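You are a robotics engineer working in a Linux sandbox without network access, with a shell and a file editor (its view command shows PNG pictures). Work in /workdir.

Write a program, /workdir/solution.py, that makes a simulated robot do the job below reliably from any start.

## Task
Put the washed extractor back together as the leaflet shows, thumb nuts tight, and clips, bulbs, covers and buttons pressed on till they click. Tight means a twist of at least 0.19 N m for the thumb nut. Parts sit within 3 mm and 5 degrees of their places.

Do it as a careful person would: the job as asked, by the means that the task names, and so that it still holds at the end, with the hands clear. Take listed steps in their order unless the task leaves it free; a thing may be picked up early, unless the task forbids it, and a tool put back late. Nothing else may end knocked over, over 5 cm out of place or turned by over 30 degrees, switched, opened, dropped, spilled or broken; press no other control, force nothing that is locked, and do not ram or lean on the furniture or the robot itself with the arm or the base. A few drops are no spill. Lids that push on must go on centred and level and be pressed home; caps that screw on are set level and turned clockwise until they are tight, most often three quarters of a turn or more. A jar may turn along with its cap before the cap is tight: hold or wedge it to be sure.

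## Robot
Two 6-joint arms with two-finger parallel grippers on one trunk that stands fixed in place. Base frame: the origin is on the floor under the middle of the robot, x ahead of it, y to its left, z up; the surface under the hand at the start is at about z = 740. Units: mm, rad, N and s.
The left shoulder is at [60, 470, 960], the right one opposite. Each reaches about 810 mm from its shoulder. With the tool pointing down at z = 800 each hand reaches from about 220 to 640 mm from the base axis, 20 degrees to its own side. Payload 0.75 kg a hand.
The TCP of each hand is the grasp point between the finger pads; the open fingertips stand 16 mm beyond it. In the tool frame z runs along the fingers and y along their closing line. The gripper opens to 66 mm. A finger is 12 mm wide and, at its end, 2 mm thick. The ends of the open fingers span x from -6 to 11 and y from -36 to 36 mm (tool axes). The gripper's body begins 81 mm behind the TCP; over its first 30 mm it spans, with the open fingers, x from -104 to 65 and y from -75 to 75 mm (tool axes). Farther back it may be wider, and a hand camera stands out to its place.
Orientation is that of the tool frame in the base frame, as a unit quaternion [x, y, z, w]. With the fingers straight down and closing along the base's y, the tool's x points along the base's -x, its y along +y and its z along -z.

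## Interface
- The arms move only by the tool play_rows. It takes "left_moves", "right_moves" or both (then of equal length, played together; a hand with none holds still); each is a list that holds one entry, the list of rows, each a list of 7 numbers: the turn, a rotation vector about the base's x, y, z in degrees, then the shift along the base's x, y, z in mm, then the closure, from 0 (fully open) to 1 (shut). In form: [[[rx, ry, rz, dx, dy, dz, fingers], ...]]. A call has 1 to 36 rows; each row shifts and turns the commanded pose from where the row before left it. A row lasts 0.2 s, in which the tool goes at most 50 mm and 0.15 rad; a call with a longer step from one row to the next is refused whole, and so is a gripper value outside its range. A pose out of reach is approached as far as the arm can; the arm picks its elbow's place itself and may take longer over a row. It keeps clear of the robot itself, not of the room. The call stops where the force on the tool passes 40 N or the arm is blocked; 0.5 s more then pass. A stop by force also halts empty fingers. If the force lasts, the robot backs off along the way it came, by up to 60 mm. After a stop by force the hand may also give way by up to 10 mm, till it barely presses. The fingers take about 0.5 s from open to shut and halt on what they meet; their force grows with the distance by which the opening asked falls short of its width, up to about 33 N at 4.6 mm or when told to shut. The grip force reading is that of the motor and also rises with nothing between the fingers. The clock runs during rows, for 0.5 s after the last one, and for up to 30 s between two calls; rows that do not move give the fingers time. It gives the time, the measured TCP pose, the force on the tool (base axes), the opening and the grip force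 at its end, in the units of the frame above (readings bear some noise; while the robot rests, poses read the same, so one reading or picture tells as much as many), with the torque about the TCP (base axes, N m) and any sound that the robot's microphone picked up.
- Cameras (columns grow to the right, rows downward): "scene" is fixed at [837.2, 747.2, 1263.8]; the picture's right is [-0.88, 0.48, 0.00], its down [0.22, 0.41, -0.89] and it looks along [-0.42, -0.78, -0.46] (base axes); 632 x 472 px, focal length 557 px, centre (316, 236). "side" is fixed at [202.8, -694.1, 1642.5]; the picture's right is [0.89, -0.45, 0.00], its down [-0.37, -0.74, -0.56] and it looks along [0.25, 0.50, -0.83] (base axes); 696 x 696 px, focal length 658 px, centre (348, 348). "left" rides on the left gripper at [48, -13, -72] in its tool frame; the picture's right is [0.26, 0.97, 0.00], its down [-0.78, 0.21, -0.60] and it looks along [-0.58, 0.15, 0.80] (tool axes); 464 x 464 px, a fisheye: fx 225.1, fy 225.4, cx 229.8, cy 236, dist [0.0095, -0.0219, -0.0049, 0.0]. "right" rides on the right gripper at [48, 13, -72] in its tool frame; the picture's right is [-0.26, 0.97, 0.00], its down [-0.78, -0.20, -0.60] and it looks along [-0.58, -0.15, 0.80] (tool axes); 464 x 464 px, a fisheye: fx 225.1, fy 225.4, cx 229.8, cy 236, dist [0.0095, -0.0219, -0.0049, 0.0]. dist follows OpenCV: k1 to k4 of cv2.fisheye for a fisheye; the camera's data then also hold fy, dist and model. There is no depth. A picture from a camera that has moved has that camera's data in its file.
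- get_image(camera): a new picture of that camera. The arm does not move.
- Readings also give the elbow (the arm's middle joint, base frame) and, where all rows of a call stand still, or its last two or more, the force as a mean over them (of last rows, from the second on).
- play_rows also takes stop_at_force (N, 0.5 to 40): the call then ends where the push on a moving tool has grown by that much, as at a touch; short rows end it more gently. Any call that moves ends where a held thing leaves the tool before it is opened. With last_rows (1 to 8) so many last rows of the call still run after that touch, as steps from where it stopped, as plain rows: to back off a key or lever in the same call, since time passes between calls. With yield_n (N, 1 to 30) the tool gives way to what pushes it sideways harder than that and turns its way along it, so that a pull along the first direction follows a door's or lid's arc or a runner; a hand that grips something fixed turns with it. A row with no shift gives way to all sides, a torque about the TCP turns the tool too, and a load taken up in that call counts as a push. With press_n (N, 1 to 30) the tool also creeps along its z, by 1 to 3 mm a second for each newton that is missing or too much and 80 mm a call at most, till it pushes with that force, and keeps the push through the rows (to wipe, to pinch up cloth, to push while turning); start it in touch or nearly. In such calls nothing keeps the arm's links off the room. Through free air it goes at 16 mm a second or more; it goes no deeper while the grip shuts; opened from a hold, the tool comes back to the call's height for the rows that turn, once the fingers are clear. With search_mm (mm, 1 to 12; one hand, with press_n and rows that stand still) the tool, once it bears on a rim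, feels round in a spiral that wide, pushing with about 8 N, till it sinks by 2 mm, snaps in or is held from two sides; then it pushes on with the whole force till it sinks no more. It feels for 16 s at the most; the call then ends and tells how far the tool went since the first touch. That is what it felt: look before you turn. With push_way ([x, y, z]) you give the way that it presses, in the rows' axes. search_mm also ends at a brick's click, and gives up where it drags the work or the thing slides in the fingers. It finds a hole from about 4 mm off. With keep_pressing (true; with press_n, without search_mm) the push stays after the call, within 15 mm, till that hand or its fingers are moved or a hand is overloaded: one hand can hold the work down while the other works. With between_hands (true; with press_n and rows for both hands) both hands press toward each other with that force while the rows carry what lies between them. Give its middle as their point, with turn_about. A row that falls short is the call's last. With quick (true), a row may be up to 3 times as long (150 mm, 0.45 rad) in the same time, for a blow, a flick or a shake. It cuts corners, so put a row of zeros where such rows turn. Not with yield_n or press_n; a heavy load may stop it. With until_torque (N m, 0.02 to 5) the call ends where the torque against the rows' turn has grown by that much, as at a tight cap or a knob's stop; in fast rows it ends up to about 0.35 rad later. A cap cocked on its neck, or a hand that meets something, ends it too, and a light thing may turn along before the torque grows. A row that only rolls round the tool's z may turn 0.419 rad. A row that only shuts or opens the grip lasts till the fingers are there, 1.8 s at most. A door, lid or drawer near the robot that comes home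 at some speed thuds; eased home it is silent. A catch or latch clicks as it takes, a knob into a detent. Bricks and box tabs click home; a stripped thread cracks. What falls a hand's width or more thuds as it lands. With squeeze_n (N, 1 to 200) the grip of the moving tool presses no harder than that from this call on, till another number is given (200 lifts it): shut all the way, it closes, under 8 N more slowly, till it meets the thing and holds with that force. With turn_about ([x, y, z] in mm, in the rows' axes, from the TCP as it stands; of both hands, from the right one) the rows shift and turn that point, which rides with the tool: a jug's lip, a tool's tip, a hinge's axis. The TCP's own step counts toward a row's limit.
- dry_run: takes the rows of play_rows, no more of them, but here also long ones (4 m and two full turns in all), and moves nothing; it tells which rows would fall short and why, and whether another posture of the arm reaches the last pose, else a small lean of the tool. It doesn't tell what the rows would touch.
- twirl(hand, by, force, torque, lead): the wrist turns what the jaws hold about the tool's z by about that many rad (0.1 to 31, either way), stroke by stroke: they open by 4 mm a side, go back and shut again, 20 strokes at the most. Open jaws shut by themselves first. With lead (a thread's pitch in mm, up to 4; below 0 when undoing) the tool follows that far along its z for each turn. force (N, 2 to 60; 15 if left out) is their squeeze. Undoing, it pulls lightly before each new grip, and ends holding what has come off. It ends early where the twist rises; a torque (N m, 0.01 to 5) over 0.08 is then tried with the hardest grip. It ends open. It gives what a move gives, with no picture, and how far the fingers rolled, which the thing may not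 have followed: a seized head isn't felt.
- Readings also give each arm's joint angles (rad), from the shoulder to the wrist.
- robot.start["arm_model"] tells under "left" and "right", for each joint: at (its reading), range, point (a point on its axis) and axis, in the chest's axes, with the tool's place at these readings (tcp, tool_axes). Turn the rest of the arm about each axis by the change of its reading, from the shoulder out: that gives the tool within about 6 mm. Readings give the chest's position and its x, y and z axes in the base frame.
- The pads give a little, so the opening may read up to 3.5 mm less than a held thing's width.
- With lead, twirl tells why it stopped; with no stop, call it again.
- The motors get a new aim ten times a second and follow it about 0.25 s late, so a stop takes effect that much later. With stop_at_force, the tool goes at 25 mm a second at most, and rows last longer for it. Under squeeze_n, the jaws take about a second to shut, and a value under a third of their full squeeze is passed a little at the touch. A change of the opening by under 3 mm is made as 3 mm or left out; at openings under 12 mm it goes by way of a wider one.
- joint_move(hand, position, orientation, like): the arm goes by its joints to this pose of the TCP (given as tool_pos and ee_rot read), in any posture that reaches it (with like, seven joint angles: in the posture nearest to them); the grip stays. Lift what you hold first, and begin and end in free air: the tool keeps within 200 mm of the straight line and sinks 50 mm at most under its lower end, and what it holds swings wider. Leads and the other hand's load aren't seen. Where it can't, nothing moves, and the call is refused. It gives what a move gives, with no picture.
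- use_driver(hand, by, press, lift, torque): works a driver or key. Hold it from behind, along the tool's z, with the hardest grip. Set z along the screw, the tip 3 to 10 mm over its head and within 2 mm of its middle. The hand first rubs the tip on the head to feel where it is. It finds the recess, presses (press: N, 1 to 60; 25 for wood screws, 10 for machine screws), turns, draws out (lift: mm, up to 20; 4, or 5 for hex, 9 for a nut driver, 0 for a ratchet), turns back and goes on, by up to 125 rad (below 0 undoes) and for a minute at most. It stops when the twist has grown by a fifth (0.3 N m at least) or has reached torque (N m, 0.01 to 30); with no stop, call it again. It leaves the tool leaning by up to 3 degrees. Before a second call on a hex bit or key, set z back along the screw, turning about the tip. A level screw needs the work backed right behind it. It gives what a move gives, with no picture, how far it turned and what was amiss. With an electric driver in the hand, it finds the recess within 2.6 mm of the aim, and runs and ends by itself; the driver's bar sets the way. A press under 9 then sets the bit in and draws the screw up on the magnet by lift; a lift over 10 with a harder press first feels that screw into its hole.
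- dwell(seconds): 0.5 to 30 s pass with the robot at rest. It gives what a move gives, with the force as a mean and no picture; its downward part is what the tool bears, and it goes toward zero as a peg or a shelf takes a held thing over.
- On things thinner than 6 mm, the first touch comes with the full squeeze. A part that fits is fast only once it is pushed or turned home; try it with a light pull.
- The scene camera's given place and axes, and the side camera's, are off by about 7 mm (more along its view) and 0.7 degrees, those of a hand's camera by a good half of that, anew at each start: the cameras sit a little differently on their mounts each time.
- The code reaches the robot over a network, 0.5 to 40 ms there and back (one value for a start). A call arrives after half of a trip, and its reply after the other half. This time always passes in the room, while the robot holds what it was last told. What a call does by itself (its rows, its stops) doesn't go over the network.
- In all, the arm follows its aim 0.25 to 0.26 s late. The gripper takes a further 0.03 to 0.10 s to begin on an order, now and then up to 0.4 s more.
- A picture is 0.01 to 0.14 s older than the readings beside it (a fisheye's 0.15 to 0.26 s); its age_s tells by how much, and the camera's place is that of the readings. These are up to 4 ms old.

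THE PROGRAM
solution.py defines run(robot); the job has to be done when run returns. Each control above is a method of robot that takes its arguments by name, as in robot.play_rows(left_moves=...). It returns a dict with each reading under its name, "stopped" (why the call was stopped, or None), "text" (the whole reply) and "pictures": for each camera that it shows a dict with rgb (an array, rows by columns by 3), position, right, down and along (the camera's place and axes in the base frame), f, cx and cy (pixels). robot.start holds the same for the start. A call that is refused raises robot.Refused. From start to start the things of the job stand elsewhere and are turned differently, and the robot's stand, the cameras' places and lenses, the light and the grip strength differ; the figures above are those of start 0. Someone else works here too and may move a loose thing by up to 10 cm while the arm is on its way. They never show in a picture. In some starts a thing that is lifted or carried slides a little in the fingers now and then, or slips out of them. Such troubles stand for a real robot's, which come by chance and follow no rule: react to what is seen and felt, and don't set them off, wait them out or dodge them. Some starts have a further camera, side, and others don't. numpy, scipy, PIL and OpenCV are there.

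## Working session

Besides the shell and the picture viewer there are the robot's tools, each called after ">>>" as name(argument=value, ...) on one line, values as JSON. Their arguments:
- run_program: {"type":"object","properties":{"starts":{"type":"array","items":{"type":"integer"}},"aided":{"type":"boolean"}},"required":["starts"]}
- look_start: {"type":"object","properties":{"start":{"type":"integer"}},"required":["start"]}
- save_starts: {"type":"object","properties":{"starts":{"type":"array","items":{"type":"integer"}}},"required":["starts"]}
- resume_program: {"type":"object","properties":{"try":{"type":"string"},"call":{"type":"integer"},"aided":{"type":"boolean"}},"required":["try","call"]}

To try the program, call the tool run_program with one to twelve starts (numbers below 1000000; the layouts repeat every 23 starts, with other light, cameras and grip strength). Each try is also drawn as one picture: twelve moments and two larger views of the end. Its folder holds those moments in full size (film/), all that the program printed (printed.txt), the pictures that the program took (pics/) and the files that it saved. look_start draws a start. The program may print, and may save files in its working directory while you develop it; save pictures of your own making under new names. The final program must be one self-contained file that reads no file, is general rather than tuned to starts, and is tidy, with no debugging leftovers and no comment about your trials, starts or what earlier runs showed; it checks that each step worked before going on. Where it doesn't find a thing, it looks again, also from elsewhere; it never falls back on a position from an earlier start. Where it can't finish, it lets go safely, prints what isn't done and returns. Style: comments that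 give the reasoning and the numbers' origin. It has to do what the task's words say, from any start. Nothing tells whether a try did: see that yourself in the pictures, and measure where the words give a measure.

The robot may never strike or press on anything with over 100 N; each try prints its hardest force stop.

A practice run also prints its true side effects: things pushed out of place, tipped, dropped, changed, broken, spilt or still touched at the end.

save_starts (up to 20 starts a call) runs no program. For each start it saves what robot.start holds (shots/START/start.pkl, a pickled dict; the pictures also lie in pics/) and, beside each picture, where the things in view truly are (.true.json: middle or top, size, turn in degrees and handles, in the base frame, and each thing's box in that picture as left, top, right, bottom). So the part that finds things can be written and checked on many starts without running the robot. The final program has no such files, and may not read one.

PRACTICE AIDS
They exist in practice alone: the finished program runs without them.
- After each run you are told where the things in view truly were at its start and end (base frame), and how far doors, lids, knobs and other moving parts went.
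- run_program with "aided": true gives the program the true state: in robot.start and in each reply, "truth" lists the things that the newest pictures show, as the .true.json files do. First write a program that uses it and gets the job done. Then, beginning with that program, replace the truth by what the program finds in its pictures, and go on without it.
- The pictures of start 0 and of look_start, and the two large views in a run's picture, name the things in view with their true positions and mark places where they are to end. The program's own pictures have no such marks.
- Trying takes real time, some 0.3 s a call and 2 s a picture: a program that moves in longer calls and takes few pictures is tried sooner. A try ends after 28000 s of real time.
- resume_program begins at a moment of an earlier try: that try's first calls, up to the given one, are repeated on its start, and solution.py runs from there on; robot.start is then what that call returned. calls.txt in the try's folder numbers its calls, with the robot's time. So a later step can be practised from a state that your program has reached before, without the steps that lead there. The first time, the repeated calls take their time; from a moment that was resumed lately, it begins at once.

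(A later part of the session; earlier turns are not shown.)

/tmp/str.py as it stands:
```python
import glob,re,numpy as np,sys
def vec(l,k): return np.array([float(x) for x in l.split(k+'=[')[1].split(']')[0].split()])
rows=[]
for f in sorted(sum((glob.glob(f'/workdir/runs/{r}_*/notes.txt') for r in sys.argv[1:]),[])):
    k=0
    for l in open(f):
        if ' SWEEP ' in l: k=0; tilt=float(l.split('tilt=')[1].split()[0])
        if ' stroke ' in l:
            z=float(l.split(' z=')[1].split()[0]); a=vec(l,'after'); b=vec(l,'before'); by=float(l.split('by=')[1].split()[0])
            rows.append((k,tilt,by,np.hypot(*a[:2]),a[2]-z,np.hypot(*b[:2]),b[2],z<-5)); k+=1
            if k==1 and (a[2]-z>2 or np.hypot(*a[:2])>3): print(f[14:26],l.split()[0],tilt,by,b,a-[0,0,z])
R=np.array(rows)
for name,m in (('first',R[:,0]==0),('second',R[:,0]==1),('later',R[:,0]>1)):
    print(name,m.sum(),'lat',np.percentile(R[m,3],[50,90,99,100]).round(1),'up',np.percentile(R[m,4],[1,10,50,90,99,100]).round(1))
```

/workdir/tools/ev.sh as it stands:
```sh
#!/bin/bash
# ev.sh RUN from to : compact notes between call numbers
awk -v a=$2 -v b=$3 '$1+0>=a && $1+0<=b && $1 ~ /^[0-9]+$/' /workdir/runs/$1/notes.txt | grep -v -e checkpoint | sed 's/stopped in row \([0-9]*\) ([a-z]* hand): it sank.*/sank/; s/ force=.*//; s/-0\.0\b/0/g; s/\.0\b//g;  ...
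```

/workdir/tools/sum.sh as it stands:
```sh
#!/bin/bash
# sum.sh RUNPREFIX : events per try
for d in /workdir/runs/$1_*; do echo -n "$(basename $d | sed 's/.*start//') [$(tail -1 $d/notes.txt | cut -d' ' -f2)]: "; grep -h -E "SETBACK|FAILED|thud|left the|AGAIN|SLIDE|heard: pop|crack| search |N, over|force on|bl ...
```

>>> run_program(starts=[138,139,140,146,147,148,150,154,155,157,158,160], aided=true)

```text
start 138: the program ran to its end; ended at 2127 s after 1450 calls; force stops 0; side effects: none; picture: runs/024_start138/film.png
truly, at the start (base frame, mm): countertop extractor middle [480.0, -145.0, 773.0], turned -91.0 degrees; fan impeller middle [352.0, 250.0, 758.0], turned -90.0 degrees; fan guard middle [387.0, -522.0, 754.0], turned -90.0 degrees; charcoal filter middle [570.0, 250.0, 755.0], turned -90.0 degrees; grease filter middle [570.0, 135.0, 755.0], turned -90.0 degrees; charcoal filter middle [570.0, -410.0, 755.0], turned -90.0 degrees; grease filter middle [570.0, -525.0, 755.0], turned -90.0 degrees; grease cup middle [462.0, 260.0, 760.0], turned -90.0 degrees; thumb nut middle [470.0, 160.0, 751.0], turned -90.0 degrees; thumb nut middle [470.0, -435.0, 751.0], turned -90.0 degrees; thumb nut middle [390.0, -427.0, 751.0], turned -140.0 degrees; filter clip middle [378.0, 376.0, 749.0], turned 174.0 degrees; plug-in bulb middle [516.0, 370.0, 748.0], turned 169.0 degrees; lamp cover middle [349.0, 96.0, 761.0], turned 105.0 degrees; filter clip middle [268.0, -407.0, 749.0], turned 112.0 degrees; plug-in bulb middle [286.0, -337.0, 748.0], turned -28.0 degrees
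truly, at the end (base frame, mm): countertop extractor middle [482.0, -144.0, 773.0], turned -91.0 degrees; fan impeller middle [513.0, -145.0, 770.0], turned -153.0 degrees; fan guard middle [515.0, -145.0, 802.0], turned -91.0 degrees; charcoal filter middle [516.0, -23.0, 771.0], turned -91.0 degrees; grease filter middle [516.0, -26.0, 796.0], turned -91.0 degrees; charcoal filter middle [514.0, -264.0, 771.0], turned -91.0 degrees; grease filter middle [512.0, -264.0, 796.0], turned -91.0 degrees; grease cup middle [400.0, -204.0, 790.0], turned -91.0 degrees; thumb nut middle [579.0, -146.0, 803.0], turned -120.0 degrees; thumb nut middle [514.0, -145.0, 781.0], turned -78.0 degrees; thumb nut middle [449.0, -144.0, 803.0], turned 149.0 degrees; filter clip middle [450.0, -24.0, 802.0], turned -126.0 degrees; plug-in bulb middle [401.0, 5.0, 807.0], turned -72.0 degrees; lamp cover middle [401.0, 5.0, 810.0], turned 119.0 degrees; filter clip middle [447.0, -264.0, 802.0], turned 127.0 degrees; plug-in bulb middle [397.0, -291.0, 807.0], turned 63.0 degrees
END []

start 139: the program ran to its end; ended at 2105 s after 1462 calls; force stops 0; side effects: none; picture: runs/024_start139/film.png
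truly, at the start (base frame, mm): countertop extractor middle [459.0, 13.0, 773.0], turned -92.0 degrees; fan impeller middle [352.0, 400.0, 758.0], turned -90.0 degrees; fan guard middle [427.0, -401.0, 754.0], turned -92.0 degrees; charcoal filter middle [570.0, 400.0, 755.0], turned -90.0 degrees; grease filter middle [570.0, 285.0, 755.0], turned -90.0 degrees; charcoal filter middle [614.0, -295.0, 755.0], turned -92.0 degrees; grease filter middle [610.0, -409.0, 755.0], turned -92.0 degrees; grease cup middle [462.0, 410.0, 760.0], turned -90.0 degrees; thumb nut middle [470.0, 310.0, 751.0], turned -90.0 degrees; thumb nut middle [519.0, -294.0, 751.0], turned 46.0 degrees; thumb nut middle [298.0, -274.0, 747.0], turned -90.0 degrees; filter clip middle [470.0, 252.0, 753.0], turned -90.0 degrees; plug-in bulb middle [630.0, 176.0, 748.0], turned -142.0 degrees; lamp cover middle [401.0, 529.0, 757.0], turned 113.0 degrees; filter clip middle [297.0, -79.0, 749.0], turned -24.0 degrees; plug-in bulb middle [300.0, 115.0, 748.0], turned -45.0 degrees
truly, at the end (base frame, mm): countertop extractor middle [458.0, 13.0, 773.0], turned -92.0 degrees; fan impeller middle [490.0, 13.0, 770.0], turned 159.0 degrees; fan guard middle [490.0, 13.0, 802.0], turned 88.0 degrees; charcoal filter middle [495.0, 131.0, 771.0], turned -92.0 degrees; grease filter middle [495.0, 131.0, 796.0], turned -92.0 degrees; charcoal filter middle [487.0, -107.0, 771.0], turned -92.0 degrees; grease filter middle [485.0, -108.0, 796.0], turned -92.0 degrees; grease cup middle [373.0, -46.0, 790.0], turned -92.0 degrees; thumb nut middle [490.0, 12.0, 781.0], turned -144.0 degrees; thumb nut middle [425.0, 14.0, 803.0], turned 64.0 degrees; thumb nut middle [555.0, 10.0, 803.0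], turned 17.0 degrees; filter clip middle [429.0, 134.0, 802.0], turned -106.0 degrees; plug-in bulb middle [380.0, 164.0, 807.0], turned -15.0 degrees; lamp cover middle [380.0, 164.0, 810.0], turned 51.0 degrees; filter clip middle [421.0, -106.0, 802.0], turned 5.0 degrees; plug-in bulb middle [370.0, -132.0, 807.0], turned 8.0 degrees
END []

start 140: the program ran to its end; ended at 2350 s after 1681 calls; force stops 0; side effects: none; picture: runs/024_start140/film.png
truly, at the start (base frame, mm): countertop extractor middle [518.0, -52.0, 773.0], turned -91.0 degrees; fan impeller middle [402.0, 350.0, 758.0], turned -90.0 degrees; fan guard middle [437.0, -422.0, 754.0], turned -90.0 degrees; charcoal filter middle [620.0, 350.0, 755.0], turned -90.0 degrees; grease filter middle [620.0, 235.0, 755.0], turned -90.0 degrees; charcoal filter middle [620.0, -310.0, 755.0], turned -90.0 degrees; grease filter middle [620.0, -425.0, 755.0], turned -90.0 degrees; grease cup middle [553.0, 444.0, 756.0], turned 39.0 degrees; thumb nut middle [474.0, 247.0, 751.0], turned 27.0 degrees; thumb nut middle [478.0, -321.0, 751.0], turned 103.0 degrees; thumb nut middle [320.0, -165.0, 747.0], turned 65.0 degrees; filter clip middle [349.0, 60.0, 749.0], turned 111.0 degrees; plug-in bulb middle [494.0, 193.0, 752.0], turned -155.0 degrees; lamp cover middle [387.0, 202.0, 761.0], turned -90.0 degrees; filter clip middle [503.0, -571.0, 749.0], turned 155.0 degrees; plug-in bulb middle [321.0, -22.0, 748.0], turned 12.0 degrees
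truly, at the end (base frame, mm): countertop extractor middle [513.0, -54.0, 773.0], turned -92.0 degrees; fan impeller middle [545.0, -55.0, 770.0], turned -124.0 degrees; fan guard middle [545.0, -54.0, 802.0], turned 88.0 degrees; charcoal filter middle [550.0, 64.0, 771.0], turned -92.0 degrees; grease filter middle [550.0, 64.0, 796.0], turned -92.0 degrees; charcoal filter middle [542.0, -174.0, 771.0], turned -92.0 degrees; grease filter middle [540.0, -176.0, 796.0], turned -92.0 degrees; grease cup middle [429.0, -111.0, 790.0], turned 89.0 degrees; thumb nut middle [610.0, -57.0, 803.0], turned 13.0 degrees; thumb nut middle [545.0, -55.0, 781.0], turned 81.0 degrees; thumb nut middle [480.0, -53.0, 803.0], turned 17.0 degrees; filter clip middle [484.0, 67.0, 802.0], turned 123.0 degrees; plug-in bulb middle [435.0, 97.0, 807.0], turned -78.0 degrees; lamp cover middle [435.0, 97.0, 810.0], turned -77.0 degrees; filter clip middle [476.0, -173.0, 802.0], turned -148.0 degrees; plug-in bulb middle [425.0, -199.0, 807.0], turned 39.0 degrees
END []

start 146: the program ran to its end; ended at 2497 s after 1583 calls; force stops 1, the hardest at 40 N; side effects: none; picture: runs/024_start146/film.png
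truly, at the start (base frame, mm): countertop extractor middle [455.0, -64.0, 773.0], turned 6.0 degrees; fan impeller middle [440.0, 350.0, 758.0], turned -14.0 degrees; fan guard middle [387.0, -422.0, 754.0], turned -90.0 degrees; charcoal filter middle [570.0, 350.0, 755.0], turned -90.0 degrees; grease filter middle [570.0, 235.0, 755.0], turned -90.0 degrees; charcoal filter middle [570.0, -310.0, 755.0], turned -90.0 degrees; grease filter middle [570.0, -425.0, 755.0], turned -90.0 degrees; grease cup middle [519.0, 465.0, 756.0], turned -159.0 degrees; thumb nut middle [480.0, 232.0, 751.0], turned -16.0 degrees; thumb nut middle [470.0, -335.0, 751.0], turned -90.0 degrees; thumb nut middle [314.0, -340.0, 751.0], turned -90.0 degrees; filter clip middle [344.0, 123.0, 749.0], turned -162.0 degrees; plug-in bulb middle [307.0, 471.0, 748.0], turned -142.0 degrees; lamp cover middle [424.0, 114.0, 757.0], turned -79.0 degrees; filter clip middle [580.0, -530.0, 749.0], turned -73.0 degrees; plug-in bulb middle [262.0, -244.0, 748.0], turned 89.0 degrees
truly, at the end (base frame, mm): countertop extractor middle [449.0, -70.0, 773.0], turned 5.0 degrees; fan impeller middle [446.0, -38.0, 770.0], turned -7.0 degrees; fan guard middle [446.0, -37.0, 802.0], turned 4.0 degrees; charcoal filter middle [327.0, -48.0, 771.0], turned 5.0 degrees; grease filter middle [325.0, -48.0, 796.0], turned -175.0 degrees; charcoal filter middle [565.0, -29.0, 771.0], turned 4.0 degrees; grease filter middle [564.0, -29.0, 796.0], turned 5.0 degrees; grease cup middle [515.0, -148.0, 790.0], turned 5.0 degrees; thumb nut middle [441.0, 27.0, 803.0], turned -67.0 degrees; thumb nut middle [446.0, -38.0, 781.0], turned -79.0 degrees; thumb nut middle [451.0, -103.0, 803.0],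 turned -36.0 degrees; filter clip middle [571.0, -93.0, 802.0], turned 173.0 degrees; plug-in bulb middle [603.0, -140.0, 807.0], turned 3.0 degrees; lamp cover middle [424.0, 114.0, 757.0], turned -79.0 degrees; filter clip middle [332.0, -112.0, 802.0], turned -22.0 degrees; plug-in bulb middle [308.0, -164.0, 807.0], turned 92.0 degrees
END ["the lamp cover doesn't get fast"]

start 147: the program ran to its end; ended at 2377 s after 1676 calls; force stops 0; side effects: none; picture: runs/024_start147/film.png
truly, at the start (base frame, mm): countertop extractor middle [533.0, -148.0, 773.0], turned -89.0 degrees; fan impeller middle [402.0, 250.0, 758.0], turned -90.0 degrees; fan guard middle [437.0, -522.0, 754.0], turned -90.0 degrees; charcoal filter middle [620.0, 250.0, 755.0], turned -90.0 degrees; grease filter middle [620.0, 135.0, 755.0], turned -90.0 degrees; charcoal filter middle [620.0, -410.0, 755.0], turned -90.0 degrees; grease filter middle [620.0, -525.0, 755.0], turned -90.0 degrees; grease cup middle [605.0, 392.0, 756.0], turned -103.0 degrees; thumb nut middle [503.0, 197.0, 751.0], turned 168.0 degrees; thumb nut middle [469.0, -427.0, 751.0], turned -81.0 degrees; thumb nut middle [585.0, -630.0, 747.0], turned 178.0 degrees; filter clip middle [329.0, 36.0, 749.0], turned 121.0 degrees; plug-in bulb middle [340.0, 347.0, 748.0], turned -109.0 degrees; lamp cover middle [368.0, -75.0, 757.0], turned -67.0 degrees; filter clip middle [318.0, -447.0, 749.0], turned -154.0 degrees; plug-in bulb middle [317.0, -526.0, 748.0], turned -42.0 degrees
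truly, at the end (base frame, mm): countertop extractor middle [527.0, -152.0, 773.0], turned -87.0 degrees; fan impeller middle [559.0, -151.0, 770.0], turned -144.0 degrees; fan guard middle [559.0, -151.0, 802.0], turned -87.0 degrees; charcoal filter middle [552.0, -29.0, 771.0], turned -87.0 degrees; grease filter middle [552.0, -30.0, 796.0], turned -87.0 degrees; charcoal filter middle [563.0, -269.0, 771.0], turned -87.0 degrees; grease filter middle [563.0, -269.0, 796.0], turned -87.0 degrees; grease cup middle [445.0, -216.0, 790.0], turned 93.0 degrees; thumb nut middle [624.0, -148.0, 803.0], turned 142.0 degrees; thumb nut middle [494.0, -153.0, 803.0], turned -166.0 degrees; thumb nut middle [559.0, -151.0, 781.0], turned -158.0 degrees; filter clip middle [489.0, -34.0, 802.0], turned 109.0 degrees; plug-in bulb middle [438.0, -8.0, 807.0], turned -25.0 degrees; lamp cover middle [438.0, -8.0, 810.0], turned -16.0 degrees; filter clip middle [500.0, -273.0, 802.0], turned -121.0 degrees; plug-in bulb middle [451.0, -304.0, 807.0], turned 44.0 degrees
END []

start 148: the program ran to its end; ended at 2454 s after 1767 calls; force stops 1, the hardest at 40 N; side effects: none; picture: runs/024_start148/film.png
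truly, at the start (base frame, mm): countertop extractor middle [519.0, -36.0, 773.0], turned -90.0 degrees; fan impeller middle [402.0, 350.0, 758.0], turned -90.0 degrees; fan guard middle [438.0, -450.0, 754.0], turned -89.0 degrees; charcoal filter middle [620.0, 350.0, 755.0], turned -90.0 degrees; grease filter middle [620.0, 235.0, 755.0], turned -90.0 degrees; charcoal filter middle [618.0, -333.0, 755.0], turned -89.0 degrees; grease filter middle [621.0, -448.0, 755.0], turned -89.0 degrees; grease cup middle [512.0, 360.0, 760.0], turned -90.0 degrees; thumb nut middle [520.0, 260.0, 751.0], turned -90.0 degrees; thumb nut middle [456.0, -355.0, 751.0], turned 100.0 degrees; thumb nut middle [405.0, -324.0, 751.0], turned -32.0 degrees; filter clip middle [520.0, 202.0, 753.0], turned -90.0 degrees; plug-in bulb middle [426.0, 229.0, 752.0], turned -70.0 degrees; lamp cover middle [548.0, 497.0, 757.0], turned -73.0 degrees; filter clip middle [518.0, -308.0, 753.0], turned -89.0 degrees; plug-in bulb middle [362.0, -326.0, 752.0], turned 125.0 degrees
truly, at the end (base frame, mm): countertop extractor middle [514.0, -43.0, 773.0], turned -94.0 degrees; fan impeller middle [546.0, -46.0, 770.0], turned -154.0 degrees; fan guard middle [547.0, -46.0, 802.0], turned 86.0 degrees; charcoal filter middle [553.0, 76.0, 771.0], turned -94.0 degrees; grease filter middle [553.0, 73.0, 796.0], turned -94.0 degrees; charcoal filter middle [537.0, -164.0, 771.0], turned -94.0 degrees; grease filter middle [537.0, -164.0, 796.0], turned -94.0 degrees; grease cup middle [426.0, -98.0, 790.0], turned -94.0 degrees; thumb nut middle [481.0, -41.0, 803.0], turned -105.0 degrees; thumb nut middle [546.0, -46.0, 781.0], turned -168.0 degrees; thumb nut middle [611.0, -50.0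, 803.0], turned 17.0 degrees; filter clip middle [489.0, 78.0, 802.0], turned -108.0 degrees; plug-in bulb middle [441.0, 110.0, 807.0], turned -19.0 degrees; lamp cover middle [441.0, 110.0, 810.0], turned -121.0 degrees; filter clip middle [474.0, -161.0, 802.0], turned -61.0 degrees; plug-in bulb middle [422.0, -186.0, 807.0], turned 78.0 degrees
END []

start 150: the program ran to its end; ended at 2468 s after 1775 calls; force stops 1, the hardest at 43 N; side effects: none; picture: runs/024_start150/film.png
truly, at the start (base frame, mm): countertop extractor middle [516.0, 6.0, 773.0], turned -93.0 degrees; fan impeller middle [398.0, 395.0, 758.0], turned -89.0 degrees; fan guard middle [437.0, -372.0, 754.0], turned -90.0 degrees; charcoal filter middle [616.0, 398.0, 755.0], turned -89.0 degrees; grease filter middle [617.0, 283.0, 755.0], turned -89.0 degrees; charcoal filter middle [620.0, -260.0, 755.0], turned -90.0 degrees; grease filter middle [591.0, -368.0, 755.0], turned -73.0 degrees; grease cup middle [508.0, 406.0, 760.0], turned -89.0 degrees; thumb nut middle [509.0, 330.0, 751.0], turned -37.0 degrees; thumb nut middle [520.0, -285.0, 751.0], turned -90.0 degrees; thumb nut middle [346.0, -167.0, 747.0], turned 63.0 degrees; filter clip middle [518.0, 248.0, 753.0], turned -89.0 degrees; plug-in bulb middle [639.0, 504.0, 748.0], turned 4.0 degrees; lamp cover middle [460.0, 506.0, 757.0], turned 103.0 degrees; filter clip middle [765.0, -390.0, 749.0], turned -25.0 degrees; plug-in bulb middle [325.0, -400.0, 748.0], turned 43.0 degrees
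truly, at the end (base frame, mm): countertop extractor middle [512.0, 0.0, 773.0], turned -93.0 degrees; fan impeller middle [544.0, -2.0, 770.0], turned 29.0 degrees; fan guard middle [544.0, -2.0, 802.0], turned 87.0 degrees; charcoal filter middle [549.0, 118.0, 771.0], turned -93.0 degrees; grease filter middle [549.0, 116.0, 796.0], turned -93.0 degrees; charcoal filter middle [536.0, -121.0, 771.0], turned -93.0 degrees; grease filter middle [536.0, -120.0, 796.0], turned -93.0 degrees; grease cup middle [424.0, -56.0, 790.0], turned -93.0 degrees; thumb nut middle [544.0, -2.0, 781.0], turned -49.0 degrees; thumb nut middle [479.0, 1.0, 803.0], turned -121.0 degrees; thumb nut middle [609.0, -5.0, 803.0], turned 67.0 degrees; filter clip middle [486.0, 121.0, 802.0], turned -106.0 degrees; plug-in bulb middle [437.0, 152.0, 807.0], turned -44.0 degrees; lamp cover middle [437.0, 152.0, 810.0], turned 56.0 degrees; filter clip middle [473.0, -118.0, 802.0], turned -57.0 degrees; plug-in bulb middle [422.0, -144.0, 807.0], turned -25.0 degrees
END []

start 154: the program ran to its end; ended at 2339 s after 1697 calls; force stops 0; side effects: none; picture: runs/024_start154/film.png
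truly, at the start (base frame, mm): countertop extractor middle [512.0, 10.0, 773.0], turned -90.0 degrees; fan impeller middle [402.0, 400.0, 758.0], turned -90.0 degrees; fan guard middle [437.0, -372.0, 754.0], turned -90.0 degrees; charcoal filter middle [535.0, 411.0, 755.0], turned -93.0 degrees; grease filter middle [620.0, 285.0, 755.0], turned -90.0 degrees; charcoal filter middle [642.0, -263.0, 755.0], turned -2.0 degrees; grease filter middle [620.0, -375.0, 755.0], turned -90.0 degrees; grease cup middle [498.0, 542.0, 756.0], turned -48.0 degrees; thumb nut middle [520.0, 310.0, 751.0], turned -90.0 degrees; thumb nut middle [531.0, -264.0, 751.0], turned -147.0 degrees; thumb nut middle [415.0, -277.0, 751.0], turned -96.0 degrees; filter clip middle [428.0, 519.0, 749.0], turned -60.0 degrees; plug-in bulb middle [312.0, 275.0, 748.0], turned 169.0 degrees; lamp cover middle [387.0, 252.0, 761.0], turned -90.0 degrees; filter clip middle [333.0, -148.0, 749.0], turned -8.0 degrees; plug-in bulb middle [391.0, -476.0, 748.0], turned -88.0 degrees
truly, at the end (base frame, mm): countertop extractor middle [505.0, 6.0, 773.0], turned -94.0 degrees; fan impeller middle [537.0, 5.0, 770.0], turned -45.0 degrees; fan guard middle [538.0, 4.0, 802.0], turned 85.0 degrees; charcoal filter middle [544.0, 125.0, 771.0], turned -94.0 degrees; grease filter middle [544.0, 122.0, 796.0], turned -94.0 degrees; charcoal filter middle [527.0, -116.0, 771.0], turned -94.0 degrees; grease filter middle [527.0, -114.0, 796.0], turned -94.0 degrees; grease cup middle [416.0, -47.0, 790.0], turned -94.0 degrees; thumb nut middle [537.0, 4.0, 781.0], turned 158.0 degrees; thumb nut middle [472.0, 9.0, 803.0], turned -162.0 degrees; thumb nut middle [602.0, 0.0, 803.0],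 turned 78.0 degrees; filter clip middle [481.0, 128.0, 802.0], turned -124.0 degrees; plug-in bulb middle [433.0, 160.0, 807.0], turned -19.0 degrees; lamp cover middle [433.0, 160.0, 810.0], turned -79.0 degrees; filter clip middle [464.0, -111.0, 802.0], turned -3.0 degrees; plug-in bulb middle [412.0, -135.0, 807.0], turned 47.0 degrees
END []

start 155: the program ran to its end; ended at 2266 s after 1561 calls; force stops 0; side effects: none; picture: runs/024_start155/film.png
truly, at the start (base frame, mm): countertop extractor middle [535.0, -148.0, 773.0], turned -87.0 degrees; fan impeller middle [435.0, 244.0, 758.0], turned -10.0 degrees; fan guard middle [437.0, -522.0, 754.0], turned -90.0 degrees; charcoal filter middle [620.0, 250.0, 755.0], turned -90.0 degrees; grease filter middle [620.0, 135.0, 755.0], turned -90.0 degrees; charcoal filter middle [620.0, -410.0, 755.0], turned -90.0 degrees; grease filter middle [620.0, -525.0, 755.0], turned -90.0 degrees; grease cup middle [654.0, 367.0, 756.0], turned 28.0 degrees; thumb nut middle [473.0, 158.0, 751.0], turned 8.0 degrees; thumb nut middle [489.0, -430.0, 751.0], turned 50.0 degrees; thumb nut middle [326.0, -515.0, 747.0], turned 15.0 degrees; filter clip middle [322.0, -88.0, 749.0], turned -50.0 degrees; plug-in bulb middle [391.0, 151.0, 752.0], turned -120.0 degrees; lamp cover middle [412.0, 101.0, 761.0], turned -15.0 degrees; filter clip middle [520.0, -382.0, 753.0], turned -90.0 degrees; plug-in bulb middle [715.0, -365.0, 748.0], turned -49.0 degrees
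truly, at the end (base frame, mm): countertop extractor middle [529.0, -153.0, 773.0], turned -91.0 degrees; fan impeller middle [560.0, -154.0, 770.0], turned -71.0 degrees; fan guard middle [560.0, -154.0, 802.0], turned -91.0 degrees; charcoal filter middle [561.0, -34.0, 771.0], turned -91.0 degrees; grease filter middle [561.0, -35.0, 796.0], turned -91.0 degrees; charcoal filter middle [558.0, -273.0, 771.0], turned -91.0 degrees; grease filter middle [558.0, -272.0, 796.0], turned -91.0 degrees; grease cup middle [443.0, -212.0, 790.0], turned -91.0 degrees; thumb nut middle [626.0, -154.0, 803.0], turned -49.0 degrees; thumb nut middle [561.0, -153.0, 781.0], turned 56.0 degrees; thumb nut middle [496.0, -153.0, 803.0], turned -12.0 degrees; filter clip middle [497.0, -33.0, 802.0], turned -49.0 degrees; plug-in bulb middle [447.0, -4.0, 807.0], turned -104.0 degrees; lamp cover middle [447.0, -4.0, 810.0], turned -16.0 degrees; filter clip middle [494.0, -273.0, 802.0], turned -76.0 degrees; plug-in bulb middle [444.0, -300.0, 807.0], turned -2.0 degrees
END []

start 157: the program ran to its end; ended at 2133 s after 1402 calls; force stops 0; side effects: none; picture: runs/024_start157/film.png
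truly, at the start (base frame, mm): countertop extractor middle [469.0, -150.0, 773.0], turned -92.0 degrees; fan impeller middle [349.0, 232.0, 758.0], turned -88.0 degrees; fan guard middle [387.0, -522.0, 754.0], turned -90.0 degrees; charcoal filter middle [567.0, 238.0, 755.0], turned -88.0 degrees; grease filter middle [570.0, 123.0, 755.0], turned -88.0 degrees; charcoal filter middle [570.0, -410.0, 755.0], turned -90.0 degrees; grease filter middle [570.0, -525.0, 755.0], turned -90.0 degrees; grease cup middle [385.0, 136.0, 760.0], turned 176.0 degrees; thumb nut middle [469.0, 146.0, 751.0], turned -88.0 degrees; thumb nut middle [481.0, -421.0, 751.0], turned -168.0 degrees; thumb nut middle [272.0, -432.0, 747.0], turned -138.0 degrees; filter clip middle [372.0, 76.0, 753.0], turned -126.0 degrees; plug-in bulb middle [289.0, -239.0, 748.0], turned -3.0 degrees; lamp cover middle [301.0, -84.0, 757.0], turned 9.0 degrees; filter clip middle [307.0, -377.0, 753.0], turned 163.0 degrees; plug-in bulb middle [440.0, -640.0, 748.0], turned -47.0 degrees
truly, at the end (base frame, mm): countertop extractor middle [464.0, -156.0, 773.0], turned -94.0 degrees; fan impeller middle [495.0, -158.0, 770.0], turned -122.0 degrees; fan guard middle [497.0, -158.0, 802.0], turned -94.0 degrees; charcoal filter middle [487.0, -277.0, 771.0], turned 86.0 degrees; grease filter middle [502.0, -39.0, 796.0], turned -94.0 degrees; charcoal filter middle [502.0, -38.0, 771.0], turned -94.0 degrees; grease filter middle [487.0, -276.0, 796.0], turned -94.0 degrees; grease cup middle [375.0, -211.0, 790.0], turned -94.0 degrees; thumb nut middle [561.0, -162.0, 803.0], turned -178.0 degrees; thumb nut middle [496.0, -158.0, 781.0], turned -150.0 degrees; thumb nut middle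 [431.0, -154.0, 803.0], turned -170.0 degrees; filter clip middle [438.0, -34.0, 802.0], turned -116.0 degrees; plug-in bulb middle [372.0, -299.0, 807.0], turned 79.0 degrees; lamp cover middle [391.0, -3.0, 809.0], turned -19.0 degrees; filter clip middle [423.0, -274.0, 802.0], turned 174.0 degrees; plug-in bulb middle [390.0, -3.0, 807.0], turned 66.0 degrees
END []

start 158: the program ran to its end; ended at 2382 s after 1711 calls; force stops 0; side effects: none; picture: runs/024_start158/film.png
truly, at the start (base frame, mm): countertop extractor middle [544.0, -50.0, 773.0], turned -91.0 degrees; fan impeller middle [507.0, 463.0, 754.0], turned 8.0 degrees; fan guard middle [437.0, -422.0, 754.0], turned -90.0 degrees; charcoal filter middle [620.0, 350.0, 755.0], turned -90.0 degrees; grease filter middle [620.0, 235.0, 755.0], turned -90.0 degrees; charcoal filter middle [620.0, -310.0, 755.0], turned -90.0 degrees; grease filter middle [620.0, -425.0, 755.0], turned -90.0 degrees; grease cup middle [639.0, 459.0, 756.0], turned 21.0 degrees; thumb nut middle [514.0, 320.0, 751.0], turned 135.0 degrees; thumb nut middle [520.0, -335.0, 751.0], turned -90.0 degrees; thumb nut middle [314.0, -285.0, 747.0], turned -132.0 degrees; filter clip middle [357.0, 330.0, 753.0], turned -51.0 degrees; plug-in bulb middle [320.0, 278.0, 748.0], turned 40.0 degrees; lamp cover middle [361.0, 92.0, 757.0], turned 133.0 degrees; filter clip middle [438.0, -334.0, 753.0], turned -100.0 degrees; plug-in bulb middle [345.0, -186.0, 748.0], turned 166.0 degrees
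truly, at the end (base frame, mm): countertop extractor middle [535.0, -53.0, 773.0], turned -93.0 degrees; fan impeller middle [567.0, -54.0, 770.0], turned -97.0 degrees; fan guard middle [568.0, -55.0, 802.0], turned 87.0 degrees; charcoal filter middle [573.0, 65.0, 771.0], turned -93.0 degrees; grease filter middle [573.0, 64.0, 796.0], turned -93.0 degrees; charcoal filter middle [559.0, -173.0, 771.0], turned 87.0 degrees; grease filter middle [559.0, -172.0, 796.0], turned -93.0 degrees; grease cup middle [447.0, -108.0, 790.0], turned -93.0 degrees; thumb nut middle [632.0, -58.0, 803.0], turned -12.0 degrees; thumb nut middle [567.0, -55.0, 781.0], turned -148.0 degrees; thumb nut middle [502.0, -51.0, 803.0], turned 47.0 degrees; filter clip middle [509.0, 69.0, 802.0], turned -101.0 degrees; plug-in bulb middle [461.0, 100.0, 807.0], turned -18.0 degrees; lamp cover middle [461.0, 100.0, 810.0], turned 131.0 degrees; filter clip middle [495.0, -171.0, 802.0], turned -73.0 degrees; plug-in bulb middle [444.0, -196.0, 807.0], turned 9.0 degrees
END []

start 160: the program ran to its end; ended at 2249 s after 1547 calls; force stops 0; side effects: none; picture: runs/024_start160/film.png
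truly, at the start (base frame, mm): countertop extractor middle [545.0, -142.0, 773.0], turned -88.0 degrees; fan impeller middle [446.0, 257.0, 758.0], turned -97.0 degrees; fan guard middle [493.0, -552.0, 754.0], turned -89.0 degrees; charcoal filter middle [670.0, 250.0, 755.0], turned -90.0 degrees; grease filter middle [670.0, 135.0, 755.0], turned -90.0 degrees; charcoal filter middle [673.0, -435.0, 755.0], turned -89.0 degrees; grease filter middle [676.0, -550.0, 755.0], turned -89.0 degrees; grease cup middle [566.0, 280.0, 760.0], turned -22.0 degrees; thumb nut middle [564.0, 130.0, 751.0], turned -136.0 degrees; thumb nut middle [537.0, -442.0, 751.0], turned -23.0 degrees; thumb nut middle [380.0, -475.0, 747.0], turned 127.0 degrees; filter clip middle [660.0, 356.0, 749.0], turned -130.0 degrees; plug-in bulb middle [533.0, 341.0, 748.0], turned -55.0 degrees; lamp cover middle [424.0, 101.0, 761.0], turned -122.0 degrees; filter clip middle [582.0, -402.0, 753.0], turned 0.0 degrees; plug-in bulb middle [704.0, -176.0, 748.0], turned 43.0 degrees
truly, at the end (base frame, mm): countertop extractor middle [537.0, -153.0, 773.0], turned -93.0 degrees; fan impeller middle [569.0, -154.0, 770.0], turned 6.0 degrees; fan guard middle [569.0, -154.0, 802.0], turned -93.0 degrees; charcoal filter middle [573.0, -35.0, 771.0], turned -93.0 degrees; grease filter middle [573.0, -36.0, 796.0], turned -93.0 degrees; charcoal filter middle [562.0, -274.0, 771.0], turned -93.0 degrees; grease filter middle [562.0, -273.0, 796.0], turned -93.0 degrees; grease cup middle [449.0, -209.0, 790.0], turned 87.0 degrees; thumb nut middle [634.0, -157.0, 803.0], turned 168.0 degrees; thumb nut middle [569.0, -154.0, 781.0], turned 9.0 degrees; thumb nut middle [504.0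, -151.0, 803.0], turned 98.0 degrees; filter clip middle [509.0, -32.0, 802.0], turned -178.0 degrees; plug-in bulb middle [461.0, -1.0, 807.0], turned 12.0 degrees; lamp cover middle [461.0, -1.0, 810.0], turned -139.0 degrees; filter clip middle [498.0, -271.0, 802.0], turned 88.0 degrees; plug-in bulb middle [447.0, -297.0, 807.0], turned 59.0 degrees
END []
```

```bash
cd /workdir; bash tools/sum.sh 024 700; python3 /tmp/str.py 024; grep -h pushed runs/024_*/notes.txt | sed 's/.*after=//' | head -50 | paste - - - | cut -c1-200
```

```text
138 [t2127]: ; 621 thumb nut has moved; 910 charcoal has moved; 1181 NG bulb
139 [t2106]: ; 441 guard doesn't go in; 1231 bulb has moved
140 [t2350]: ; 104 > held thing left tool; 104 impeller slipped out; 107 - search; 138 > held thing left tool; 138 impeller slipped out; 141 - search; 192 > held thing left tool; 192 thumb nut slipped out; 195 - search
146 [t2497]: ; 760 charcoal doesn't go in; 790 - SLIDE [-38 -10 0]; 1138 > force on tool passed its limit at 40 N (readings are from after stop); 1143 r AGAIN tilt=147; 1194 r AGAIN tilt=-06x2; 1242 r AGAIN tilt=-00x2; 1304 r AGAIN tilt=06; 1349 FAILED lamp cover doesn't get fast; 1556 - SLIDE [30 15 -0]
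147 [t2377]: ; 759 - SLIDE [-111 29 0]; 777 > arm was blockedx7; 1633 - SLIDE [108 -27 -0]; 1655 > arm was blocked
148 [t2454]: ; 856 - SLIDE [-111 -29 0]; 1448 > force on tool passed its limit at 40 N (readings are from after stop); 1450 NG bulb; 1454 bulb has moved; 1728 - SLIDE [96 23 -0]
150 [t2468]: ; 452 guard isn't where it was; 455 - search; 850 - SLIDE [-85 0 0]; 861 NG guard; 861 - SLIDE [-115 0 0]; 880 > arm was blockedx55; 1504 bulb has moved; 1513 > force on tool passed its limit at 43 N (readings are from after stop); 1515 NG bulb; 1736 - SLIDE [92 -5 -0]
154 [t2339]: ; 135 thumb nut has moved; 820 - SLIDE [-114 -15 0]; 874 > held thing left tool; 874 thumb nut slipped out; 877 - search; 1655 - SLIDE [106 11 -0]
155 [t2266]: ; 737 - SLIDE [-114 15 0]; 1254 bulb has moved; 1518 - SLIDE [115 -1 -0]
157 [t2133]: ; 932 - SLIDE [-70 0 0]; 1208 > pop; 1211 l AGAIN tilt=-08; 1366 - SLIDE [69 4 -0]
158 [t2382]: ; 823 - SLIDE [-114 15 0]; 850 > arm was blockedx50; 1664 - SLIDE [103 -7 -0]; 1679 > arm was blockedx25
160 [t2249]: ; 731 - SLIDE [-100 0 0]; 1504 - SLIDE [106 6 -0]
024_start138 455 1.08 240.0 [ 1.  -1.4 -1.7] [ 2.9  -0.9  -1.73]
024_start140 233 27.0 90.0 [-0.1  0.5  0.6] [-0.4   0.8   2.25]
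024_start146 177 1.08 240.0 [-0.9 -1.4 -0.7] [ 2.3  -3.3  -0.41]
024_start146 364 1.08 240.0 [-0.3  0.  -1. ] [ 2.5  -2.7  -1.49]
024_start155 190 21.0 105.0 [-0.1  0.3  0. ] [-3.   -1.1  -0.51]
024_start155 475 1.08 240.0 [-0.6  0.5  1.4] [-3.4  -2.3   1.47]
024_start155 837 1.08 240.0 [-1.3  0.1  0.9] [-2.9  -2.1   0.57]
024_start158 544 27.0 105.0 [ 0.5 -0.2 -0.3] [-3.1  -1.9   1.15]
024_start158 960 27.0 90.0 [ 1.2  0.  -1.8] [-3.1  -2.7  -0.53]
024_start160 832 1.08 240.0 [-0.3 -1.4 -2. ] [ 3.4   0.6  -2.53]
first 36 lat [1.8 3.7 4.1 4.1] up [-2.5 -1.8 -0.4  1.2  2.   2.2]
second 36 lat [1.9 3.7 4.5 4.6] up [-3.5 -1.4 -0.   1.2  2.   2.2]
later 848 lat [ 1.4  3.5  7.7 10.8] up [-2.8 -1.3  0.2  1.4  2.6  3.8]
[2.8 -0.2 -1.1] F=[-0.2 -1.5 8.7]	[2.9 -0.8 -1.7] F=[-1.3 -3.1 5.3]	[0.3 0.3 0.5] F=[-12.1 -9.0 8.3]
[-0.2 -1.6 -0.3] F=[-6.8 -5.9 6.3]	[-0.7 -0.7 -2.5] F=[-7.4 5.2 5.5]	[-1.0 -0.6 -2.2] F=[-11.0 9.1 7.9]
[-0.5 0.2 -1.9] F=[-0.2 0.0 1.9]	[-0.1 -0.6 -2.0] F=[-5.5 2.3 4.3]	[-0.7 -1.1 -3.9] F=[-6.0 1.7 1.7]
[-0.4 0.9 2.1] F=[-6.7 -6.5 8.9]	[-0.4 -2.4 -2.6] F=[-6.8 -8.6 4.9]	[1.5 1.3 1.1] F=[-9.6 -11.0 8.3]
[-0.8 -0.4 0.5] F=[-7.3 -7.2 5.6]	[-0.4 1.3 2.1] F=[-6.4 -6.7 6.8]	[2.3 -3.3 -0.4] F=[-1.8 -3.0 5.2]
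[2.3 -2.8 -1.4] F=[0.7 -1.2 1.9]	[-0.3 0.5 0.2] F=[-8.1 7.6 2.8]	[-0.7 0.6 0.5] F=[-4.2 -4.2 7.0]
[-0.2 0.6 -0.1] F=[-11.0 -7.8 6.8]	[1.0 0.5 -1.5] F=[2.1 -0.3 2.8]	[-0.2 0.1 -1.1] F=[-3.6 -3.8 6.2]
[-1.5 -1.2 0.8] F=[-8.2 -7.6 8.6]	[-1.6 -2.2 0.2] F=[-10.5 -9.7 8.1]	[-1.2 -2.0 -0.6] F=[-8.2 -7.2 9.0]
[-1.5 -0.5 1.6] F=[-7.8 -8.4 11.8]	[-1.3 -2.4 -0.2] F=[-9.6 -8.8 9.9]	[-1.6 -3.3 -0.2] F=[-10.9 -10.5 5.7]
[-0.3 0.7 1.0] F=[-10.4 8.0 8.7]	[0.2 0.6 -0.5] F=[-11.3 7.8 4.8]	[0.2 0.7 -0.7] F=[-6.4 5.0 7.6]
[0.6 0.6 0.9] F=[-7.7 7.2 9.1]	[-1.4 0.9 -1.1] F=[-5.7 4.5 5.5]	[2.0 -0.2 1.4] F=[-5.3 4.3 5.4]
[-0.5 -0.6 -0.6] F=[-10.1 7.7 8.0]	[-1.5 -0.5 -0.9] F=[-14.7 11.9 7.6]	[1.1 0.0 0.4] F=[-6.8 3.3 7.7]
[1.3 -0.1 0.9] F=[-8.0 4.9 5.0]	[-0.7 -1.7 -0.3] F=[-8.0 -9.4 7.7]	[-2.0 -4.1 -1.3] F=[-7.9 -10.4 5.9]
[-3.0 -1.2 -0.2] F=[-6.6 -4.7 7.7]	[-2.9 -1.4 0.3] F=[-7.0 -3.9 6.7]	[-3.4 -2.2 1.4] F=[-0.5 0.8 2.6]
[-2.9 -2.0 0.5] F=[-3.1 -1.6 2.9]	[0.9 1.4 -0.1] F=[-1.4 -1.1 4.7]	[1.8 1.1 -0.3] F=[-4.5 -4.8 2.8]
[-0.2 1.0 -0.6] F=[-2.0 -4.0 5.1]	[-0.5 0.5 -1.0] F=[-5.2 -5.8 5.1]	[-2.2 -0.3 -0.4] F=[-5.0 -5.7 5.3]
[-2.7 -0.1 1.1] F=[-6.3 -5.9 8.1]	[-3.3 -1.7 0.9] F=[-4.1 -4.8 5.3]	
```

```bash
cd /workdir && bash tools/ev.sh 024_start146 1095 1352 | cut -c1-175 | grep -v -e " find " 
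```

```text
1098 l grip off=[-0.1 -0.1 -0.9 0.1 -0.3 -0.2] missed=1.44 width=14.40 want=16.20
1102 l sight bulb held=0.85 slid=[-0.7 0.4 0.5 0.1 0 -0.3] w=14.40
1106 l rest off=[-0.1 -0.1 0.5 -0.3 0.7 0.7] lean=[-0.2 -0.1 0.2]
1108 r MOVE bulb at=[309.9 49.7 740] tilts=[15 15] cost=70.39 to=seat
1120 r grip off=[3 2.3 1.7 -1.1 1 0.7] missed=2.65 width=14.60 want=16
1124 r sight bulb held=0.70 slid=[-0.3 -0.6 -0.4 -0.7 -0.8 0.5] w=14.60
1124 - body sup=0.97 n=204 off=[0.5 -1.7 0 0.2 0.3 0]
1127 r sight bulb held=0.75 slid=[0.2 0.1 -0.1 -0.1 0 0.1] w=14.60
1127 - body sup=0.95 n=158 off=[0.3 -0.4 -0.4 0.3 0.2 -0.1]
1129 r offered at=[-0.3 0.7 11.8] bias=[0 0 0]
1130 lower[0.4 -0.1 7.4][1.3 -0.1 2.5][1.3 -0.3 0.6]
1133 r pressed by=20 at=[1.6 -0.3 0.4] F=[-5.3 -4.5 23] w=14.60
1134 r pressed by=27 at=[2 0.1 0.3] F=[-6.5 -4.5 33.5] w=14.60
1136 > the right: [-2.3, -0.7, 0.4]
1138 > stopped in row 11 (right hand): the force on the tool passed its limit at 40 N (the readings are from after the stop)
1138 r pressed by=33 at=[1.6 0.2 0.9] F=[-4 -3.5 0] w=14.60
1139 r relaxed at=[1.5 0.1 1.1] F=[-3.6 -2.8 -0.1]
1143 - body sup=0.94 n=170 off=[0.1 -0.2 -0.2 0.3 0.1 0]
1143 r inspect bulb at=[0.7 0.3 0.2] want=1.00 sup=0.85 n=91 true=[577,-145,808] y6 t0
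1143 r AGAIN tilt=14.97
1146 - body sup=0.96 n=179 off=[0 -0.4 -0.5 0.3 0.2 0]
1146 r inspect bulb at=[0.7 0.2 -0.1] want=1.00 sup=0.91 n=85 true=[577,-145,808] y6 t0
1152 r grip off=[1.5 0.2 0.9 0.8 1 -0.2] missed=2.43 width=14.60 want=16
1153 r pressed by=20 at=[0.8 0 0.6] F=[-2.3 -1.9 20.4] w=14.60
1154 r pressed by=27 at=[1 -0.2 -0.4] F=[-9.2 -6.5 27.8] w=14.60
1156 > the right: [-2.1, -0.9, -0.1]
1158 r pressed by=33 at=[0.8 -0.3 -0.3] F=[-1.6 -3.6 39.1] w=14.60
1159 r relaxed at=[0.2 -0.2 0] F=[14.5 9.7 4]
1160 > heard: snap
1163 - body sup=0.91 n=118 off=[-0.3 0 0 0.2 0.2 0]
1163 r inspect bulb at=[0.6 0.2 -0.6] want=1.00 sup=0.77 n=93 true=[577,-145,807] y6 t0
1163 r MOVE lamp cover at=[322.7 -281.6 740.1] tilts=[0 -0.1] cost=30.23 to=seat
1171 r grip off=[-1 -0.5 0.6 0.2 0.6 -0.2] missed=0.77 width=41.80 want=43
1175 r sight lamp cover held=0.86 slid=[0.5 -0.4 0.2 0.3 0.3 0] w=41.80
1175 - body sup=0.96 n=202 off=[-0.2 1.3 -0.2 0.3 0 0.1]
1178 r sight lamp cover held=0.57 slid=[-0.2 0.3 0.4 0.3 -0.4 0] w=41.80
1178 - body sup=0.96 n=188 off=[-0.1 0.7 0.1 0.3 -0.1 0]
1179 r offered at=[0.5 0.3 8.7] bias=[0 0 0]
1180 lower[0 -0.3 3][0.5 0.4 -0.2]
1182 > the right: [0.4, 0, -0.4]
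1183 r searched at=[0.7 -0.6 -3.4]
1184 r pressed by=20 at=[0.9 -0.9 -3.6] F=[-1.7 -0.2 21.9] w=41.80
1185 r pressed by=27 at=[1 -0.9 -3.6] F=[-2.9 -1.5 30.6] w=41.80
1187 > the right: [0, 0.4, -0.2]
1189 r pressed by=33 at=[0.9 -1.2 -6.2] F=[-1.3 2.3 31.1] w=41.80
1190 r relaxed at=[0.8 -1.2 -6.3] F=[0.8 5.4 2]
1194 - body sup=0.95 n=290 off=[-0.3 0.3 -0.1 0.2 0 0]
1194 r inspect lamp cover at=[0.9 0.3 -4.8] want=1.00 sup=0.61 n=121 true=
1194 r AGAIN tilt=-0.06
1197 - body sup=0.97 n=317 off=[0 0.3 0.1 0.3 0 0]
1197 r inspect lamp cover at=[0.9 0.3 -1.5] want=1.00 sup=0.63 n=140 true=
1201 r grip off=[0.8 -0.1 1.1 0.2 0.5 -0.3] missed=1.12 width=41.80 want=43
1202 r pressed by=20 at=[-0.1 -1 0.2] F=[0.9 0.1 23.3] w=41.80
1203 r pressed by=27 at=[-0.2 -1.1 0.2] F=[-0.1 -2.2 24.5] w=41.80
1205 > the right: [0.3, 0.7, -0.5]
1207 r pressed by=33 at=[0.9 -1.2 -2.1] F=[-3.3 -0.5 32] w=41.80
1208 r relaxed at=[0.9 -1.2 -2.1] F=[-0.6 4.4 -0.1]
1212 - body sup=0.97 n=294 off=[0 0.1 0 0.2 0 0]
1212 r inspect lamp cover at=[0.9 0 -2.5] want=1.00 sup=0.64 n=123 true=
1212 r AGAIN tilt=-0.06
1215 - body sup=0.95 n=312 off=[0 0 0 0.3 0.1 0]
1215 r inspect lamp cover at=[1 0.3 -6] want=1.00 sup=0.86 n=120 true=
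1218 r grip off=[-0.8 0.1 1 -0.5 0.1 -0.1] missed=1.25 width=41.90 want=43
1221 r sight lamp cover held=0.73 slid=[1.1 0 3.3 -0.2 0.7 0] w=41.20
1221 - body sup=0.99 n=199 off=[-0.1 0 -0.1 0.3 0 0]
1224 r sight lamp cover held=0.68 slid=[-3.1 -0.1 1.1 0.5 -0.2 0] w=41.20
1224 - body sup=0.98 n=188 off=[0 0 -0.3 0.4 0 0]
1227 r offered at=[0.2 0.2 7.9] bias=[0 0 0]
1228 lower[0.4 0.4 3][0.3 -0.1 -0.2]
1230 > the right: [0.4, 0.2, -0.4]
1231 r searched at=[1.6 0 -3]
1232 r pressed by=20 at=[1.6 -0.2 -3.1] F=[-1.5 3 21.4] w=40.90
1233 r pressed by=27 at=[1.8 -0.1 -3.1] F=[-0.2 1.8 31.3] w=40.90
1235 > the right: [0.7, 0.3, 0]
1237 r pressed by=33 at=[2.3 0 -3.5] F=[0.8 6 35.3] w=40.70
1238 r relaxed at=[2.2 0.1 -3.4] F=[2.4 7.3 3]
1242 - body sup=0.93 n=311 off=[-0.3 0 0.4 0.2 0 0]
1242 r inspect lamp cover at=[0.8 -0.2 -3] want=1.00 sup=0.62 n=122 true=
1242 r AGAIN tilt=-0.00
1245 - body sup=0.96 n=487 off=[0.2 -0.3 0.3 0.2 0 -0.1]
1245 r inspect lamp cover at=[0.8 -1.4 -4.1] want=1.00 sup=0.65 n=123 true=
1251 r grip off=[-0.1 -0.2 0.1 0.4 -0.4 -0.4] missed=0.78 width=40.70 want=43
1254 r sight lamp cover held=0.83 slid=[0.3 -0.3 1.3 0.5 0.1 0] w=40.70
1254 - body sup=0.97 n=374 off=[0.3 -0.3 0.4 0.2 0 -0.1]
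1257 r sight lamp cover held=0.76 slid=[-1.5 0.2 2 -0.2 -1.5 0] w=40.70
1257 - body sup=0.96 n=362 off=[0.1 0 0.2 0.3 0 0]
1258 r offered at=[-0.3 0.5 10] bias=[0 0 0]
1259 lower[-0.9 -0.8 4.9][0.9 0 -0.3]
1261 > the right: [0, 0.1, 0]
1262 r searched at=[0.6 0.2 -2.4]
1263 r pressed by=20 at=[0.7 0.1 -2.6] F=[0.7 -5 25] w=40.70
1264 r pressed by=27 at=[0.9 -0.1 -2.7] F=[1.3 -4 35.7] w=40.70
1266 > the right: [0.5, 0.7, 0.2]
1268 r pressed by=33 at=[0.9 0.4 -3.2] F=[-0.9 -5.4 32.5] w=40.70
1269 r relaxed at=[0.4 0 -3.1] F=[-0.1 -2.5 0]
1273 - body sup=0.94 n=487 off=[-0.1 -0.1 0.4 0.3 0 0]
1273 r inspect lamp cover at=[0.2 0.9 -0.7] want=1.00 sup=0.47 n=149 true=
1273 r AGAIN tilt=-0.10
1276 - body sup=0.99 n=337 off=[-0.8 0.4 0 0.2 0.3 0]
1276 r inspect lamp cover at=[-0.3 1.6 -5.3] want=1.00 sup=0.81 n=122 true=
1279 r grip off=[0.2 -0.2 -0.3 0.1 0.2 0.1] missed=0.36 width=40.70 want=43
1282 r sight lamp cover held=0.89 slid=[-0.5 0.1 4.9 -0.3 0.1 0] w=40.70
1282 - body sup=0.99 n=317 off=[-0.4 0.1 0.1 0.2 0.3 0]
1285 r sight lamp cover held=0.79 slid=[0 -0.2 0 0.6 -0.1 0] w=40.70
1285 - body sup=0.97 n=281 off=[-0.2 0.2 0.1 0.2 0.3 0]
1289 r offered at=[0.1 -0.1 8.8] bias=[0 0 0]
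1290 lower[0.7 0.6 4.3][0.1 -0.3 -0.5]
1292 > the right: [0.3, 0.4, -0.1]
1293 r searched at=[0.9 0 -3.8]
1294 r pressed by=20 at=[0.9 -0.3 -4.1] F=[3.7 -0.2 24.4] w=40.70
1295 r pressed by=27 at=[0.7 -0.7 -4.3] F=[0.3 -1.5 32.9] w=40.70
1297 > the right: [0.1, 0.4, 0]
1299 r pressed by=33 at=[0.5 -1.4 -4.6] F=[0.1 0.9 36.9] w=40.70
1300 r relaxed at=[0.4 -1.3 -4.6] F=[1.6 3.5 0.2]
1304 - body sup=1.00 n=317 off=[0 0.1 0.1 0.2 0.2 0]
1304 r inspect lamp cover at=[-0.5 -0.2 -3] want=1.00 sup=0.70 n=122 true=
1304 r AGAIN tilt=0.06
1307 - body sup=0.99 n=352 off=[1 -0.5 0 0.1 0.1 0]
1307 r inspect lamp cover at=[-0.3 -1.5 -3.8] want=1.00 sup=0.76 n=124 true=
1310 r grip off=[0.3 -1 0.7 0.2 0.1 -0.1] missed=0.78 width=40.70 want=43
1313 r sight lamp cover held=0.84 slid=[0.1 -0.5 2.3 -0.5 -1.5 0] w=40.70
1313 - body sup=0.99 n=249 off=[0.3 -0.1 0.1 0 0.1 0]
1317 r sight lamp cover held=0.83 slid=[0.1 0.2 -0.2 0.3 -0.2 0] w=40.70
1317 - body sup=0.96 n=246 off=[0.4 -0.3 0 0 0 0]
1321 r offered at=[-0.3 0.2 8.7] bias=[0 0 0]
1322 lower[2.5 1.3 5.1][2.5 1.3 5.2][2.7 1.2 5.1]
1327 r sight lamp cover held=0.87 slid=[0.1 0 -0.1 0 -0.2 0] w=40.70
1327 - body sup=0.99 n=247 off=[0.3 0.1 0 0 0.1 0]
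1331 r sight lamp cover held=0.78 slid=[0 0 0 -0.1 0.1 0] w=40.70
1331 - body sup=0.96 n=239 off=[-0.1 0 -0.2 0 0.1 0]
1334 r offered at=[-0.3 0.2 8.4] bias=[0 0 0]
1335 lower[0.2 -0.8 4.3][-0.3 0.2 -1.5]
1337 > the right: [0.4, 0.6, -0.1]
1338 r searched at=[-0.6 0.3 -1.3]
1339 r pressed by=20 at=[-0.4 0.3 -1.4] F=[0.3 -3.6 25.4] w=40.70
1340 r pressed by=27 at=[-0.7 0.1 -2.4] F=[-1.4 -6.1 33.7] w=40.90
1342 > the right: [0.3, 0.4, 0]
1344 r pressed by=33 at=[-0.6 0.2 -2.6] F=[-1.8 -7.4 36.6] w=40.90
1345 r relaxed at=[-0.8 0.3 -2.6] F=[1.1 -3.1 1.3]
1349 - body sup=0.99 n=330 off=[0.3 0 -0.2 0 0 0]
1349 r inspect lamp cover at=[-0.3 0.3 -3.2] want=1.00 sup=0.72 n=124 true=
1349 FAILED the lamp cover doesn't get fast
1349 l MOVE grease cup at=[523.1 464.5 739.7] tilts=[0 0] cost=140.56 to=[320 70 740]
```

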